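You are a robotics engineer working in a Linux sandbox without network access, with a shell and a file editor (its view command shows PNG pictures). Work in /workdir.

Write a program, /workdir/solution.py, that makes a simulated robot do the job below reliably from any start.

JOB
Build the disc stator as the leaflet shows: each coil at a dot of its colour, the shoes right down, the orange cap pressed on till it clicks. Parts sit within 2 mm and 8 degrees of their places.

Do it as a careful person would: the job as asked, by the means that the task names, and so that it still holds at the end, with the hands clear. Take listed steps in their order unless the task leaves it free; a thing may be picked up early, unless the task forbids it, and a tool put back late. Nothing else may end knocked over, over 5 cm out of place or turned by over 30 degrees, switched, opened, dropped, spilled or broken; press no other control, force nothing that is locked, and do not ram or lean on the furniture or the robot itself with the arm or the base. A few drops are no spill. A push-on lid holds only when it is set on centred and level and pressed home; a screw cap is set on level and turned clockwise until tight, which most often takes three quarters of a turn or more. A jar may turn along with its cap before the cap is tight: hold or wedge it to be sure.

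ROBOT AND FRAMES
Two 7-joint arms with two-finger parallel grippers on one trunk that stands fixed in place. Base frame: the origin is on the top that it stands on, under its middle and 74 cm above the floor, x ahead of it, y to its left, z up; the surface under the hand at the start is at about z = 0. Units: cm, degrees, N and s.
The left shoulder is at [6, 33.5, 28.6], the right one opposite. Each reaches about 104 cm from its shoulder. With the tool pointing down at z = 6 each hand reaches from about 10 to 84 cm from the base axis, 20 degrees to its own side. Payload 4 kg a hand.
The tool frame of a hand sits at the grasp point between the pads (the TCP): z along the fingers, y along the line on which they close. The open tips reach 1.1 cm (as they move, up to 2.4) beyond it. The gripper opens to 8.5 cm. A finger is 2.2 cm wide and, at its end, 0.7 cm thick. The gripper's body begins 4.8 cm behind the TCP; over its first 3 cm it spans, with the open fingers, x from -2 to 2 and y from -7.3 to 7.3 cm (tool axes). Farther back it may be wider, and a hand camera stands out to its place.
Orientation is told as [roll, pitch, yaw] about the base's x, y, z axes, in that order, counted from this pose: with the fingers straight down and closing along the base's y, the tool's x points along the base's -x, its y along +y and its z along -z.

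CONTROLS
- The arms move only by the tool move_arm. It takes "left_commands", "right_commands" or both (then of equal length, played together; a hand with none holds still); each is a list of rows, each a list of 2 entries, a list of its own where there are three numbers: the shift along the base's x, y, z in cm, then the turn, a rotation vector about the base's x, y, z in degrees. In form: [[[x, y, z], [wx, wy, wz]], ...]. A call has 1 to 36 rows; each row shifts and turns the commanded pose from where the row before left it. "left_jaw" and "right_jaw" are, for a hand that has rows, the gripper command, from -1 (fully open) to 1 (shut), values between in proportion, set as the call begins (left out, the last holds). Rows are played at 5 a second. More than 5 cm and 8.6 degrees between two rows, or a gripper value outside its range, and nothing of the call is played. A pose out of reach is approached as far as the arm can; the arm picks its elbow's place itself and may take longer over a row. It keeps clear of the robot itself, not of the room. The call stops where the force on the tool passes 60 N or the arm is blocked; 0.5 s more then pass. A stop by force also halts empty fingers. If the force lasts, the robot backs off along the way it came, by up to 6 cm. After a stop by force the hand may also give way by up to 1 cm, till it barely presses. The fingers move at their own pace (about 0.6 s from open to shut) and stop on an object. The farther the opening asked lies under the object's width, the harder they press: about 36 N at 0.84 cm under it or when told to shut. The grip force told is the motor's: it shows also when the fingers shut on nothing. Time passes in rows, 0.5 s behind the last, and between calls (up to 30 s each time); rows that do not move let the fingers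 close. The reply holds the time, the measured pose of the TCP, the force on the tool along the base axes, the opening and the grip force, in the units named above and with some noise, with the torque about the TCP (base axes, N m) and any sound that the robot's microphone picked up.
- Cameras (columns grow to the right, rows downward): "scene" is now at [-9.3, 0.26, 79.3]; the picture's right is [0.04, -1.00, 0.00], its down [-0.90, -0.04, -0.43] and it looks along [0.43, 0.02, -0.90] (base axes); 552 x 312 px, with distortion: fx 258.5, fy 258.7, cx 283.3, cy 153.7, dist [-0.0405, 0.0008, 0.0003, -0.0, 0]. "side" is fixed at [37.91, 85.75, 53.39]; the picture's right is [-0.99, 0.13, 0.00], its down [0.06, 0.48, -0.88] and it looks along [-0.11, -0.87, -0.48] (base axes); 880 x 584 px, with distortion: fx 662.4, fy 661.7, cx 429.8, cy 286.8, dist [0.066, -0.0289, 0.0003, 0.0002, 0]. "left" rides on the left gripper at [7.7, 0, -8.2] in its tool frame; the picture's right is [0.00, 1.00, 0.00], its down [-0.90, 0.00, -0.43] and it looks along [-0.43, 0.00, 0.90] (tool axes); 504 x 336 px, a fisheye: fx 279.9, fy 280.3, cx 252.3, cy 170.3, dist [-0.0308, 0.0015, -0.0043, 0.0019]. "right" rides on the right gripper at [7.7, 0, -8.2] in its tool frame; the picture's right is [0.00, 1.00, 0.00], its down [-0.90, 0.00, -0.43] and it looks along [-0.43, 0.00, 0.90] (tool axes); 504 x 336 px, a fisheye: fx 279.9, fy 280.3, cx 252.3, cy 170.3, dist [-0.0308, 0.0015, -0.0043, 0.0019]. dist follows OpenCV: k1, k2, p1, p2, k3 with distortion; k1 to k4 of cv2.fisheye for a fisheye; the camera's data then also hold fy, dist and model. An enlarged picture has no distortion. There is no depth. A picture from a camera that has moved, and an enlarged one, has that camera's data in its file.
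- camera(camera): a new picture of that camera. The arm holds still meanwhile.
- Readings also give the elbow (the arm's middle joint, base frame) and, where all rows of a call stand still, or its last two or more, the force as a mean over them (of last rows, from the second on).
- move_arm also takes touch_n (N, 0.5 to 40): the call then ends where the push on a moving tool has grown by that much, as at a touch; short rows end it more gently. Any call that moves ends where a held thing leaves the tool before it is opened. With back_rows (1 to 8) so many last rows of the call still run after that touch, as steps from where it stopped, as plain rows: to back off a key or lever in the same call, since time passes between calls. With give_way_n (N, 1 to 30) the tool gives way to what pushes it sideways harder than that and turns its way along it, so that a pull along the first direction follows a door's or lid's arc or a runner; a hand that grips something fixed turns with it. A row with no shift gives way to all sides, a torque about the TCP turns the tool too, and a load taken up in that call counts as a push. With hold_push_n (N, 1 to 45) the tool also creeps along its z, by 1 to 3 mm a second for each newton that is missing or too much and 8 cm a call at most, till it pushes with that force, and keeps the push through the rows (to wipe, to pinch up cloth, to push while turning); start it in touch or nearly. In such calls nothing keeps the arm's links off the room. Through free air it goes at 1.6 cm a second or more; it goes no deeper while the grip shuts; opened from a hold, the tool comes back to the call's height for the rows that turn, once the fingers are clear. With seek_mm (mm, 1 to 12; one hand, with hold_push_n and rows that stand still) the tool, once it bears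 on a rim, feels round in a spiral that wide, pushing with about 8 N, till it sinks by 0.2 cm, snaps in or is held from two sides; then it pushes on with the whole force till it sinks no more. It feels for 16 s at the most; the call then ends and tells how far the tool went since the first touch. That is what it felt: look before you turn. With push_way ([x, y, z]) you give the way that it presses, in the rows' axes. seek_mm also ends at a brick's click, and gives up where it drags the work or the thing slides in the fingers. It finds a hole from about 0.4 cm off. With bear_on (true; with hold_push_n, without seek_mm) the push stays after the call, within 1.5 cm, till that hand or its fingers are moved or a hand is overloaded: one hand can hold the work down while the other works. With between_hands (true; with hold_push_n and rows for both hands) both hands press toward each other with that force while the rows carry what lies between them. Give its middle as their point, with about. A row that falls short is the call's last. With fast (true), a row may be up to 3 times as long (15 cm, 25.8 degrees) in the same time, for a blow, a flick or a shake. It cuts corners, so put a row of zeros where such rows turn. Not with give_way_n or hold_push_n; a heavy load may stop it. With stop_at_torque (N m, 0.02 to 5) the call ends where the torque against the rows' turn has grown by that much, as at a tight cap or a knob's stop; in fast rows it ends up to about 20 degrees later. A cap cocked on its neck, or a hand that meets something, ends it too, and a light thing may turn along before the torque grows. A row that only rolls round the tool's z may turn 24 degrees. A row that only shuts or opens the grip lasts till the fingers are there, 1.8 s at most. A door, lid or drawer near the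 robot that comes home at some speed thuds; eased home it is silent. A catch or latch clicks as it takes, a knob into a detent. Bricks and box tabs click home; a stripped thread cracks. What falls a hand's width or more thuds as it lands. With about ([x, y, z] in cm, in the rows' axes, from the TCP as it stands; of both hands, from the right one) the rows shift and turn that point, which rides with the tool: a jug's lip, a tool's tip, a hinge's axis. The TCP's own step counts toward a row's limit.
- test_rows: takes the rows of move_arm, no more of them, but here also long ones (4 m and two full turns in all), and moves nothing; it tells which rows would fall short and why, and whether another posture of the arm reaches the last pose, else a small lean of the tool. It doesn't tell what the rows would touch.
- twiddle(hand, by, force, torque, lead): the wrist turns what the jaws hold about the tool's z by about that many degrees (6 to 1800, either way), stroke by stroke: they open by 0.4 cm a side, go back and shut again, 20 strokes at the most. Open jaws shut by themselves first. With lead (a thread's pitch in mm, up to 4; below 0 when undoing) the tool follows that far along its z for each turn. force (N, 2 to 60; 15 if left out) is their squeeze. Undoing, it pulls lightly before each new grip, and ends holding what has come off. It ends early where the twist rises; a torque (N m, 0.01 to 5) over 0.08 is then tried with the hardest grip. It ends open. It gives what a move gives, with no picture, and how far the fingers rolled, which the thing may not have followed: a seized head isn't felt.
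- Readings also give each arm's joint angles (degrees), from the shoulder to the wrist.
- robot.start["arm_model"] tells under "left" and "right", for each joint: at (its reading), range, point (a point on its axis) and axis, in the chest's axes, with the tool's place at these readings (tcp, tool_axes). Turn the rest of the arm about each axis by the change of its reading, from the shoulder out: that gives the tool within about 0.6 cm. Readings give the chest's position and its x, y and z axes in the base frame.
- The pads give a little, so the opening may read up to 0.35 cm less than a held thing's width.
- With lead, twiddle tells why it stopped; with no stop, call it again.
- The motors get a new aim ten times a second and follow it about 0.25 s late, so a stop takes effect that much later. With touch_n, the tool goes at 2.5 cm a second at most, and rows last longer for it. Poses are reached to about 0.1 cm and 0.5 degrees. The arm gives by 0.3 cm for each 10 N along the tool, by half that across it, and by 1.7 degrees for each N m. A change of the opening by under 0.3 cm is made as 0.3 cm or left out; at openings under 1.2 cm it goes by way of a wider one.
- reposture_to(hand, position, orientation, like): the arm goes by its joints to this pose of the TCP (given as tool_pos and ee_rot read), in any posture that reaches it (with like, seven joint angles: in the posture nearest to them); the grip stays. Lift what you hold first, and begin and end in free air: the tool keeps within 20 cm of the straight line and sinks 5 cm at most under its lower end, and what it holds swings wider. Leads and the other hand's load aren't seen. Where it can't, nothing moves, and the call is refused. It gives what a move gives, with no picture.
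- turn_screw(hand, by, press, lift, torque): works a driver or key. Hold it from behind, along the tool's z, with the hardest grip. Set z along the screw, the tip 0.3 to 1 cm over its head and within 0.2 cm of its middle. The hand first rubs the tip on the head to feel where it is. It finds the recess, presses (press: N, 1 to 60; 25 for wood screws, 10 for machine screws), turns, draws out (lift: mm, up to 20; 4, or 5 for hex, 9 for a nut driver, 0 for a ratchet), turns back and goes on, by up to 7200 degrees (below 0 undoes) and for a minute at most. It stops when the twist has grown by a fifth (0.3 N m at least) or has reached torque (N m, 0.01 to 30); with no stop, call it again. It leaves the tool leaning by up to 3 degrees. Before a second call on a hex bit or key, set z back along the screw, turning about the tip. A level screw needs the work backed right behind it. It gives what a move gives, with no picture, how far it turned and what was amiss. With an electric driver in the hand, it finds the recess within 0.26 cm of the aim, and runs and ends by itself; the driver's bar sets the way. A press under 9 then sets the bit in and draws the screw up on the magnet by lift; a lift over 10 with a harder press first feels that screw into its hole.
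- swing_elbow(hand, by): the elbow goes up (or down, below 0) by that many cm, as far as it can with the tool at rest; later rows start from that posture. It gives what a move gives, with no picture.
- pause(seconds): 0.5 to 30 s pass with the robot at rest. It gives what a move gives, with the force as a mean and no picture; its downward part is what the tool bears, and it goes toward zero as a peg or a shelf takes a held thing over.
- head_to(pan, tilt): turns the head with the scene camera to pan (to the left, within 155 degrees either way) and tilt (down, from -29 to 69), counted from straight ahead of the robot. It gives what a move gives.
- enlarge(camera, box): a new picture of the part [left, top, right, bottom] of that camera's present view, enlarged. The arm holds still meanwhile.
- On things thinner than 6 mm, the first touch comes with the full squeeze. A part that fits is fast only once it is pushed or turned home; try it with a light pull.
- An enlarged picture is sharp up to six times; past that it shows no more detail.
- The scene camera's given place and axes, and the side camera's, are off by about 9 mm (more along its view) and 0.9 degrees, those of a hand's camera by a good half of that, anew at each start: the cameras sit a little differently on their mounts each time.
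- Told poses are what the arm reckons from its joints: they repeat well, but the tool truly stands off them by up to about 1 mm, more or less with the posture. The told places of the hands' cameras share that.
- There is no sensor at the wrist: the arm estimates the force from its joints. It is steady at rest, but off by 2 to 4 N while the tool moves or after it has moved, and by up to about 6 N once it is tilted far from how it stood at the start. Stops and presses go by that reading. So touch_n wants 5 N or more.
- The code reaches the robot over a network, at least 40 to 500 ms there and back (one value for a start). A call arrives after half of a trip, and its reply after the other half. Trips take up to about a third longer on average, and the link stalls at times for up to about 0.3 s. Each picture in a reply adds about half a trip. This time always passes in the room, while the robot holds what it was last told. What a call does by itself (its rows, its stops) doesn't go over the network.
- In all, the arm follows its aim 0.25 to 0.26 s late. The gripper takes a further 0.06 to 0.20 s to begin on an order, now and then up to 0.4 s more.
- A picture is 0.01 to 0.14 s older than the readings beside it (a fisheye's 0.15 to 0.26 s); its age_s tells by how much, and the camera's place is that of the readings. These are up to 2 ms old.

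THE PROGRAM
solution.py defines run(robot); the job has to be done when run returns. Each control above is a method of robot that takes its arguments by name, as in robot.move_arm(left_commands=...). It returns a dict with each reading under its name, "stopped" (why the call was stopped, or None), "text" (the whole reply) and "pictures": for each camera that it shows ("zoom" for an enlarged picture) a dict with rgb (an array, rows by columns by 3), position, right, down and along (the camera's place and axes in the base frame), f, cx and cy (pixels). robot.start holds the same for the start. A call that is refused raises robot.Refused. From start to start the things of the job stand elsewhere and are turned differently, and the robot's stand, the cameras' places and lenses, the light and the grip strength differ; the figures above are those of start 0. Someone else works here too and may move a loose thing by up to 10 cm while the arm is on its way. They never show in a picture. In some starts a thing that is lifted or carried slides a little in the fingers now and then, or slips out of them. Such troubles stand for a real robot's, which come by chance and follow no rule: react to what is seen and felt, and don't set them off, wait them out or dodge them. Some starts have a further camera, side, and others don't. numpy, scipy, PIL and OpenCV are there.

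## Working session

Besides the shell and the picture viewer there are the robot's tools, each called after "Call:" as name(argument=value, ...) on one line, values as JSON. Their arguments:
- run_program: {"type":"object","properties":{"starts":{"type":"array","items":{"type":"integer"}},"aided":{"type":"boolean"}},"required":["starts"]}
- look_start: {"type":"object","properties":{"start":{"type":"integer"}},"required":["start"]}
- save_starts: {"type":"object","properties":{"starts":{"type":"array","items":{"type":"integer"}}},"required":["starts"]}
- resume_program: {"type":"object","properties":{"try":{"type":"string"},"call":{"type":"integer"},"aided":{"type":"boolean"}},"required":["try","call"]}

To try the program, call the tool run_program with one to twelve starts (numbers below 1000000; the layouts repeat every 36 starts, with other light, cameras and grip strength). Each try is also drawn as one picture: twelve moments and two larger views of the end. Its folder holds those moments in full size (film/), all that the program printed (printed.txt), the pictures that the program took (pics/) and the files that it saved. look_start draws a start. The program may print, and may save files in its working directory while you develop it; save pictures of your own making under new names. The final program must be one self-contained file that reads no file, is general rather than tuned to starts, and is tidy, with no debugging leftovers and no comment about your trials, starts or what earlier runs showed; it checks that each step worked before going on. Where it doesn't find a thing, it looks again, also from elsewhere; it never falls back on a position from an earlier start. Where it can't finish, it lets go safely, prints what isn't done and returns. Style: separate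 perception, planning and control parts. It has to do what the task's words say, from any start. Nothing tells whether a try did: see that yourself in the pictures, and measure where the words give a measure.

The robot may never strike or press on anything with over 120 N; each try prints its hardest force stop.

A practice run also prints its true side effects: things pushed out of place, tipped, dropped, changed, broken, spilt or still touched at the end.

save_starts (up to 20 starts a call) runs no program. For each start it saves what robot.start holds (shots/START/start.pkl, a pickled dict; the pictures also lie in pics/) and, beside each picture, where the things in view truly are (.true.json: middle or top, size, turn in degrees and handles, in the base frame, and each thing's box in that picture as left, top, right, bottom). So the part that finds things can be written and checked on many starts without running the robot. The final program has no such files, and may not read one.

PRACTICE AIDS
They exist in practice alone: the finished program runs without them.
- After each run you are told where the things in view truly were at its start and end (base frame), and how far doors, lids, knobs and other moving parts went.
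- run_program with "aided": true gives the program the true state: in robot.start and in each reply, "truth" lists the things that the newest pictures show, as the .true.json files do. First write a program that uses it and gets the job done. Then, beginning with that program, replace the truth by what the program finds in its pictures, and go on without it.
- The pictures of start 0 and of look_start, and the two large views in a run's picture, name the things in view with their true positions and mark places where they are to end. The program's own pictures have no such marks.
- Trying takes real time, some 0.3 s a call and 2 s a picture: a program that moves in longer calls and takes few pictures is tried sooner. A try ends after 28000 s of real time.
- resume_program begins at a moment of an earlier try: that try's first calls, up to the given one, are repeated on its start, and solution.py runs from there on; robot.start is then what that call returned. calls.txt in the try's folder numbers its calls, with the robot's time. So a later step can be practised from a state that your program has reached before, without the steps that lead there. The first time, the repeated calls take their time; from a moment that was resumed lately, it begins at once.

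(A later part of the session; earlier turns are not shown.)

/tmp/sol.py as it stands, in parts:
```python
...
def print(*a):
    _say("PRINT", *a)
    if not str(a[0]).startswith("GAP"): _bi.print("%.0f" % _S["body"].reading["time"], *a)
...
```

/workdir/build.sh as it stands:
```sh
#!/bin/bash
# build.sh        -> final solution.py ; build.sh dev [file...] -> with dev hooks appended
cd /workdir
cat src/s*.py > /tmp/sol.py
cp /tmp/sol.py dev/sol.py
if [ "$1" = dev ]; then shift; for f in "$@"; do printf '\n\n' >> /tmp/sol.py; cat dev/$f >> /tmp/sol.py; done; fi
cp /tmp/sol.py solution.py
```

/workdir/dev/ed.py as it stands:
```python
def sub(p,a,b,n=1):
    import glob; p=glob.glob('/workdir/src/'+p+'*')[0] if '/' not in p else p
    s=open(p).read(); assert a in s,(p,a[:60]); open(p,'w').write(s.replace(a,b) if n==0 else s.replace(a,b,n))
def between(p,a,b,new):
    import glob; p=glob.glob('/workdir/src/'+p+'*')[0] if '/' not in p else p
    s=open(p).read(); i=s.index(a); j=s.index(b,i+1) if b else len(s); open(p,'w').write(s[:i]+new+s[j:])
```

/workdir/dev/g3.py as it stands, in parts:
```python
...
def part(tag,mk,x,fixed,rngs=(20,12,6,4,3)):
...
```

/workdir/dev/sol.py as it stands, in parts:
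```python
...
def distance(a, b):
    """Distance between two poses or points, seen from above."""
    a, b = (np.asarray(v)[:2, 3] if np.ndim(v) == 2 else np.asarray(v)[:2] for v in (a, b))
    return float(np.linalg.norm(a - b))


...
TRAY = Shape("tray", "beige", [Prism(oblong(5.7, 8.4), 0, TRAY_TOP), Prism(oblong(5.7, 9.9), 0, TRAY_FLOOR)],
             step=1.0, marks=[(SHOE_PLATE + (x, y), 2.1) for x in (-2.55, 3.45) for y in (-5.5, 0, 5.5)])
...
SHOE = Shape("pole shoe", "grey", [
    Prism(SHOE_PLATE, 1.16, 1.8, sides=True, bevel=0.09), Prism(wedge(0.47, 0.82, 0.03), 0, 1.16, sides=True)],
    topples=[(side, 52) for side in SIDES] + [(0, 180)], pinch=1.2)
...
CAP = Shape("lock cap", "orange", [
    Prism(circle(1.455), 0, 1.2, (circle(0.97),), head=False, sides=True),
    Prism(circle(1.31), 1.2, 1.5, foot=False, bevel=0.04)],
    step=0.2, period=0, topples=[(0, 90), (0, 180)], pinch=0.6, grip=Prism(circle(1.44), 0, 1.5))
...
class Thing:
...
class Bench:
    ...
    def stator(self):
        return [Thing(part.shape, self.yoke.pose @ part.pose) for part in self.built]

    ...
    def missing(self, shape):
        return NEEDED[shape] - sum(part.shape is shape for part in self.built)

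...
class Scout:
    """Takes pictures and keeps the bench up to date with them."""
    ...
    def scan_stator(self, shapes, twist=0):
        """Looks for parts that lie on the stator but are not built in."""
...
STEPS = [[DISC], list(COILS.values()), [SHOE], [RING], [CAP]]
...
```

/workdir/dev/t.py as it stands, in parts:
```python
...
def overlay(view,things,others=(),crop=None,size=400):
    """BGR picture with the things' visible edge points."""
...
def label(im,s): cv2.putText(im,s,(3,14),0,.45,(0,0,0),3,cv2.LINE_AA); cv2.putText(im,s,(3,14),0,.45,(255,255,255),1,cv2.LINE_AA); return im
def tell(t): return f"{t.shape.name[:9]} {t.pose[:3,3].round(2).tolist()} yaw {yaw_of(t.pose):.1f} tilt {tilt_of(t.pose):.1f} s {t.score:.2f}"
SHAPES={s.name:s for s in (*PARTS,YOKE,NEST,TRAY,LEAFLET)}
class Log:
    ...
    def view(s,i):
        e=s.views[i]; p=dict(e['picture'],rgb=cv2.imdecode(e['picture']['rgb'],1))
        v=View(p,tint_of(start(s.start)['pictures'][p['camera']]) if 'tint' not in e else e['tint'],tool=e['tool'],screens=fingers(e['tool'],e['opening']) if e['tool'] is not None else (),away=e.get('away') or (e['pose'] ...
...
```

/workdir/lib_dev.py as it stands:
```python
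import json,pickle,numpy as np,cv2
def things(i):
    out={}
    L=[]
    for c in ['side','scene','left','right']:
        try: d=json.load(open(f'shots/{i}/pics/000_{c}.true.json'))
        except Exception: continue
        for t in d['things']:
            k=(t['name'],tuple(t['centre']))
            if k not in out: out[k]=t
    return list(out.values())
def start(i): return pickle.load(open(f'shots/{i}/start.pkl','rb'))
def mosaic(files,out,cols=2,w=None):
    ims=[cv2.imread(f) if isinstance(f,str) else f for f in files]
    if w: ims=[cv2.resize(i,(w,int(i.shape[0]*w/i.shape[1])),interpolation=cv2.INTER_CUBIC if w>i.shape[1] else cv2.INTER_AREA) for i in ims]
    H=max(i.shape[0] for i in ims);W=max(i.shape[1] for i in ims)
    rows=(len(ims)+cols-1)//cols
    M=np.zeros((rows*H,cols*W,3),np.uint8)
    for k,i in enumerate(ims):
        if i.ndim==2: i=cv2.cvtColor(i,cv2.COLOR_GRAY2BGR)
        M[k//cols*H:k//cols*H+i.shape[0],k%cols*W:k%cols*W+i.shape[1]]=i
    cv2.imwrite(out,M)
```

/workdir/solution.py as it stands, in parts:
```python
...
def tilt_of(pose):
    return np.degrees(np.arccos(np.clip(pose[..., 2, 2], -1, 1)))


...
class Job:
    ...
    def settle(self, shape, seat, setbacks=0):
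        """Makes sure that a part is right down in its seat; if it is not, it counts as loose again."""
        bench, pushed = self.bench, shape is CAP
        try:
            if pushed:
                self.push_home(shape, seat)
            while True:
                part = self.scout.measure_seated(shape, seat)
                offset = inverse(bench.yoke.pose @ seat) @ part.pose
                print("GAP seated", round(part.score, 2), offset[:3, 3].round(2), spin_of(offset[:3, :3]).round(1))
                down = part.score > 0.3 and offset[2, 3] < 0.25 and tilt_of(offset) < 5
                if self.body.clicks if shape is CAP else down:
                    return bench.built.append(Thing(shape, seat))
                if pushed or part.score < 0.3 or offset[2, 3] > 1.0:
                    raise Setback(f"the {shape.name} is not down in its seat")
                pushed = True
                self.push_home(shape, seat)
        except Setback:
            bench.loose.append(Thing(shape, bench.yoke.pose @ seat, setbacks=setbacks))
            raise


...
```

```bash
cd /workdir && cat > /tmp/q3.py <<'E'
import sys; sys.path.insert(0,'/workdir/dev')
from t import *
L=Log('014_start17'); ims=[]
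for i in (173,275,540,560,580,640,682):
    F=[f for f in L.fits if f['views'][-1]==i and len(f['views'])==2]; t=Thing(SHOE,F[0]['start'])
    print(i,L.views[i]['time'],tell(t),[(q['centre'],q['yaw'],q['tilt']) for q in L.views[i]['truth'] if q['name']=='pole shoe' and distance(q['centre'],t.middle)<9])
    ims.append(label(overlay(L.view(i),[t],size=330),str(i)))
a=[f for f in L.fits if f['views'][-1]==540 and len(f['views'])==2][0]; ims.append(overlay(L.view(a['views'][0]),[Thing(SHOE,a['start'])],size=330))
mosaic(ims,'/tmp/m.png',4,330)
E
python3 /tmp/q3.py; grep Trying runs/014_start17/log.txt | cut -c1-90
```

```text
173 336.9 pole shoe [73.27, 21.95, 0.01] yaw 130.5 tilt 0.1 s 1.00 [([80.6, 21.1, 0.9], 137.0, 52)]
275 465.5 pole shoe [47.25, -9.1, 1.91] yaw -81.6 tilt 179.8 s 1.00 [([47.2, -9.3, 0.9], -81.0, 0)]
540 777.0 pole shoe [47.31, -9.24, 1.91] yaw -81.3 tilt 179.1 s 1.00 [([47.2, -9.3, 0.9], -81.0, 0)]
560 804.5 pole shoe [47.3, -9.26, 1.91] yaw -81.4 tilt 179.7 s 1.00 [([47.2, -9.3, 0.9], -81.0, 0)]
580 831.5 pole shoe [47.26, -9.23, 1.91] yaw -81.3 tilt 179.4 s 1.00 [([47.2, -9.3, 0.9], -81.0, 0)]
640 911.1 pole shoe [47.36, -9.24, 1.9] yaw -81.7 tilt 179.6 s 1.00 [([47.2, -9.3, 0.9], -81.0, 0)]
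682 982.5 pole shoe [47.31, -9.19, 1.91] yaw -79.9 tilt 178.9 s 1.00 [([47.2, -9.3, 0.9], -81.0, 0)]
 336.9  561 PRINT Trying again: the pole shoe does not lie as it seemed to.
 423.2  771 PRINT Trying again: the pole shoe is not where it was.
 465.5  839 PRINT Trying again: the pole shoe does not lie as it seemed to.
 500.8  870 PRINT Trying again: the pole shoe slipped out of the fingers.
 523.9  902 PRINT Trying again: the pole shoe slipped out of the fingers.
 543.6  927 PRINT Trying again: the pole shoe slipped out of the fingers.
 569.5  962 PRINT Trying again: the pole shoe slipped out of the fingers.
 777.0 1271 PRINT Trying again: the pole shoe does not lie as it seemed to.
 804.5 1313 PRINT Trying again: the pole shoe does not lie as it seemed to.
 831.5 1355 PRINT Trying again: the pole shoe does not lie as it seemed to.
 857.8 1399 PRINT Trying again: the pole shoe does not lie as it seemed to.
 885.1 1440 PRINT Trying again: the pole shoe does not lie as it seemed to.
 911.1 1482 PRINT Trying again: the pole shoe does not lie as it seemed to.
 938.8 1524 PRINT Trying again: the pole shoe does not lie as it seemed to.
 982.5 1579 PRINT Trying again: the pole shoe does not lie as it seemed to.
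```

View /tmp/m.png

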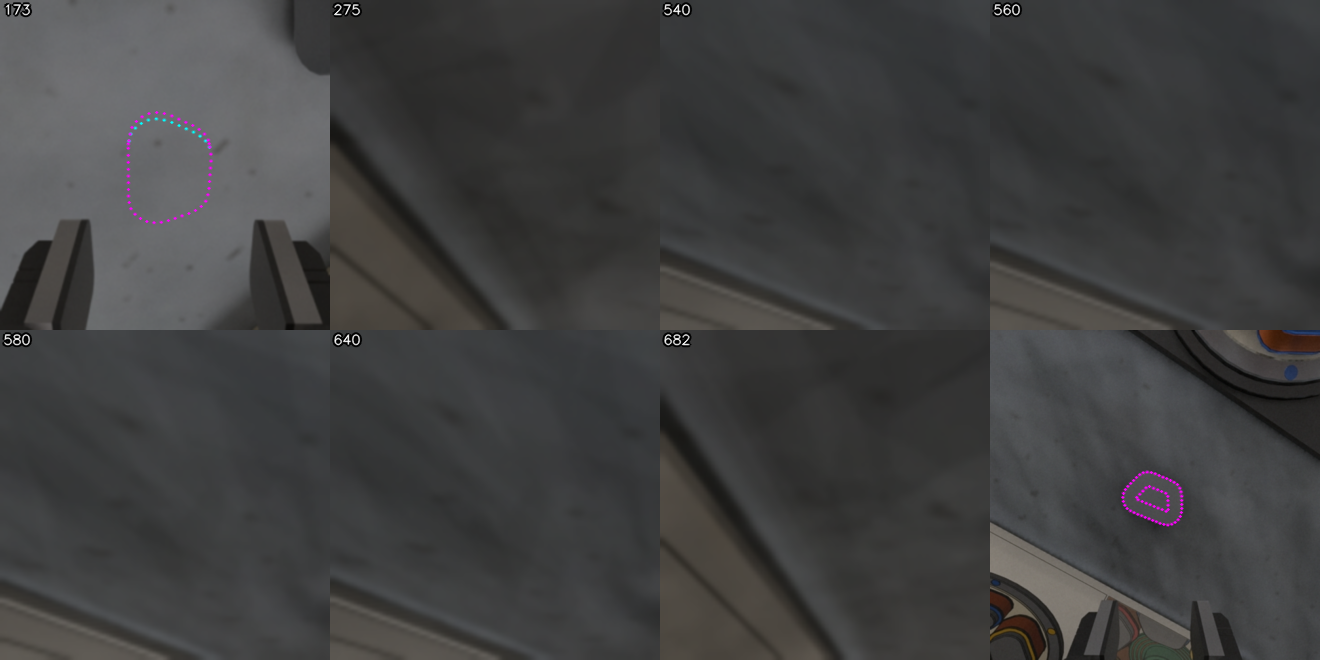

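```bash
cd /workdir && cat > dev/r_stator.py <<'E'
# replays scan_stator on logged views
import sys; sys.path.insert(0,'/workdir/dev')
from t import *
def bench_of(e):
    bench=Bench(); T=dict(e['things'])
    bench.nest,bench.yoke,bench.leaflet=[Thing(SHAPES[n],T[n]) for n in('nest','yoke','leaflet')]; bench.tray=Thing(TRAY,T['tray']) if 'tray' in T else None
    bench.built=[Thing(SHAPES[n],p) for n,p in e['built']]; return bench
if __name__=='__main__':
 for d in sorted(sum((glob.glob(f'/workdir/runs/{r}_*') for r in sys.argv[1:]),[])):
    L=Log(d)
    for i,e in L.views.items():
        if 'scan_stator' not in e['by']: continue
        bench=bench_of(e); v=L.view(i); shapes=next([s for s in st if bench.missing(s)>0] for st in STEPS+[[CAP]] if any(bench.missing(s)>0 for s in st))
        sc=Scout(type('B',(),dict(hand_view=lambda *x:v))(),bench,type('M',(),dict(hand=None))()); sc.look_at=lambda *a:0; t0=time.time()
        sc.scan_stator(shapes)
        real=[(q['name'][:6],q['centre'],q['tilt']) for q in e['truth'] or [] if SHAPES.get(q['name']) in shapes and distance(q['centre'],bench.yoke.pose)<12 and all(np.linalg.norm(b.middle-q['centre'])>.6 for b in bench.stator() if b.shape.name==q['name'])]
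        print(d[-11:],i,shapes[0].name[:6],len(bench.built),[tell(t) for t in bench.loose],'REAL',real,'%.0fs'%(time.time()-t0),flush=True)
E
timeout 550 python3 dev/r_stator.py 013 014 015 | cut -c1-200
```

```text
/013_start1 531 lock c 14 ['lock cap [24.24, 16.75, 5.3] yaw -0.0 tilt 0.0 s 0.91'] REAL [('lock c', [24.2, 16.9, 4.9], 0)] 2s
/014_start2 339 pole s 9 ['pole shoe [24.12, 12.89, 2.8] yaw -83.0 tilt 0.0 s 0.84'] REAL [('pole s', [27.8, 15.0, 3.7], 0), ('pole s', [27.8, 19.2, 3.7], 0), ('pole s', [24.2, 12.9, 3.7], 0)] 42s
015_start26 348 pole s 12 [] REAL [] 36s
015_start31 174 yellow 6 [] REAL [] 0s
/015_start5 366 pole s 10 [] REAL [] 44s
/015_start5 409 pole s 10 [] REAL [] 38s
```

```bash
cd /workdir && for s in 2 5 20 26 29 31; do grep -E "GAP (lock|touch|press|seated)" runs/015_start$s/log.txt | tail -6 | cut -c18-90 | tr '\n' ';'; echo; done; grep -h -A12 "GAP lock" runs/015_start2/log.txt | cut -c1-250 | tail -11; grep -h "GAP seated" runs/015_*/log.txt | sed 's/.*seated//; s/[][]/ /g' | python3 -c "
import sys,numpy as np
a=np.array([l.split() for l in sys.stdin],float); print(len(a)); print(np.percentile(a,[0,5,50,95,100],axis=0).round(2))"
```

```text
 GAP seated 0.88 [-0.01  0.03  0.02] [ 0.2 -0.   0. ]; GAP lock cap 0.18 entry 1.2; GAP touch 0.1; GAP press 15 0 0.04; GAP press 25 1 -0.07; GAP seated 0.84 [0.01 0.06 0.09] [-0.5  0.3 -0. ];
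 GAP seated 0.88 [0.01 0.03 0.02] [ 0.4 -0.2 -0. ]; GAP lock cap 0.18 entry 1.2; GAP touch 0.17; GAP press 15 0 0.12; GAP press 25 1 -0.01; GAP seated 0.85 [ 0.03 -0.    0.17] [0.1 0.2 0. ];
 GAP seated 0.91 [ 0.05  0.07 -0.19] [0.1 0.6 0.9]; GAP seated 0.91 [ 0.01 -0.05  0.04] [ 0.1  0.5 -0. ]; GAP lock cap 0.15 entry 1.2; GAP touch 0.09; GAP press 15 1 -0.07; GAP seated 0.87 [0.02 0.02 0.12] [-0.2 -0.2  0. ];
 GAP seated 0.88 [ 0.02 -0.03  0.02] [0.6 0.2 1.2]; GAP seated 0.82 [0.05 0.04 0.02] [ 0.  0. -0.]; GAP lock cap 0.14 entry 1.2; GAP touch 0.11; GAP press 15 1 -0.02; GAP seated 0.83 [ 0.01 -0.03  0.14] [ 0.2  0.1 -0. ];
 GAP seated 0.73 [-0.02 -0.02 -0.  ] [-0.  0. -0.]; GAP lock cap 0.95 entry 1.2; GAP touch 0.11; GAP press 15 0 0.06; GAP press 25 1 -0.08; GAP seated 0.81 [-0.06  0.02  0.08] [-0.1 -0.3  0. ];
 GAP lock cap 0.15 entry 1.2; GAP touch 0.08; GAP press 15 0 0.04; GAP press 25 0 0.0; GAP press 35 1 -0.08; GAP seated 0.91 [ 0.07 -0.02  0.1 ] [0.2 0.1 0. ];
 889.7 1472   #378 move_arm r 3  [24.16, 17.03, 11.76] F [-1.0, -1.0, 0.0] o 3.44 q3 36 q7 -122 
 890.8 1473   #379 move_arm r 2 {'right_jaw': 1.0} [24.12, 17.1, 11.48] F [-0.0, -0.0, -0.0] o 0.0 q3 36 q7 -123 
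 894.6 1483   #380 move_arm r 14 {'touch_n': 7.0} [24.08, 17.11, 8.14] F [-1.0, -0.0, 2.0] o 0.0 q3 36 q7 -121  || stopped in row 14 (right hand): TOUCH got
 894.6 1483 PRINT GAP touch 0.1
 896.3 1495   #381 move_arm r 5 {'hold_push_n': 15} [24.07, 17.17, 8.08] F [-2.0, -4.0, 15.0] o 0.0 q3 36 q7 -121  || 
 896.3 1495 PRINT GAP press 15 0 0.04
 898.0 1508   #382 move_arm r 5 {'hold_push_n': 25} [24.04, 17.14, 7.97] F [-4.0, -8.0, 24.0] o 0.0 q3 36 q7 -121  || heard: snap
 898.0 1508 PRINT GAP press 25 1 -0.07
 899.4 1515   #383 move_arm r 3  [24.02, 17.12, 10.66] F [1.0, -1.0, 0.0] o 0.0 q3 37 q7 -123 
 900.5 1516   #384 move_arm r 2 {'right_jaw': -0.18} [24.12, 17.13, 11.59] F [-0.0, -0.0, -0.0] o 4.96 q3 37 q7 -123 
 900.5 1517 fit measure_yoke [556] yoke [24.1, 17.09, 0.06] yaw 29.7 tilt 0.0 s 0.49 moved [0.01, -0.02, 0.06] [-0.0, -0.0, 0.0]
90
[[ 0.57 -0.06 -0.09 -0.19 -1.9  -1.3  -0.9 ]
 [ 0.68 -0.03 -0.06 -0.01 -1.2  -0.76 -0.76]
 [ 0.89  0.01 -0.    0.05  0.1   0.    0.  ]
 [ 0.96  0.05  0.07  0.16  1.21  0.6   0.85]
 [ 0.96  0.07  0.16  0.24  1.5   1.    1.9 ]]
```

```bash
cd /workdir && cat > /tmp/e10.py <<'E'
import sys; sys.path.insert(0,'/workdir/dev')
from ed import *
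sub('s8','''                down = part.score > 0.3 and offset[2, 3] < 0.25 and tilt_of(offset) < 5
''','''                height, tilt = (0.3, 5) if pushed else (0.15, 2.5)
                down = part.score > 0.3 and offset[2, 3] < height and tilt_of(offset) < tilt
''')
E
python3 /tmp/e10.py && ./build.sh dev hook.py && python3 -c "import ast;ast.parse(open('solution.py').read())" && cp -r src bak/src_g
```

```text
(no output)
```

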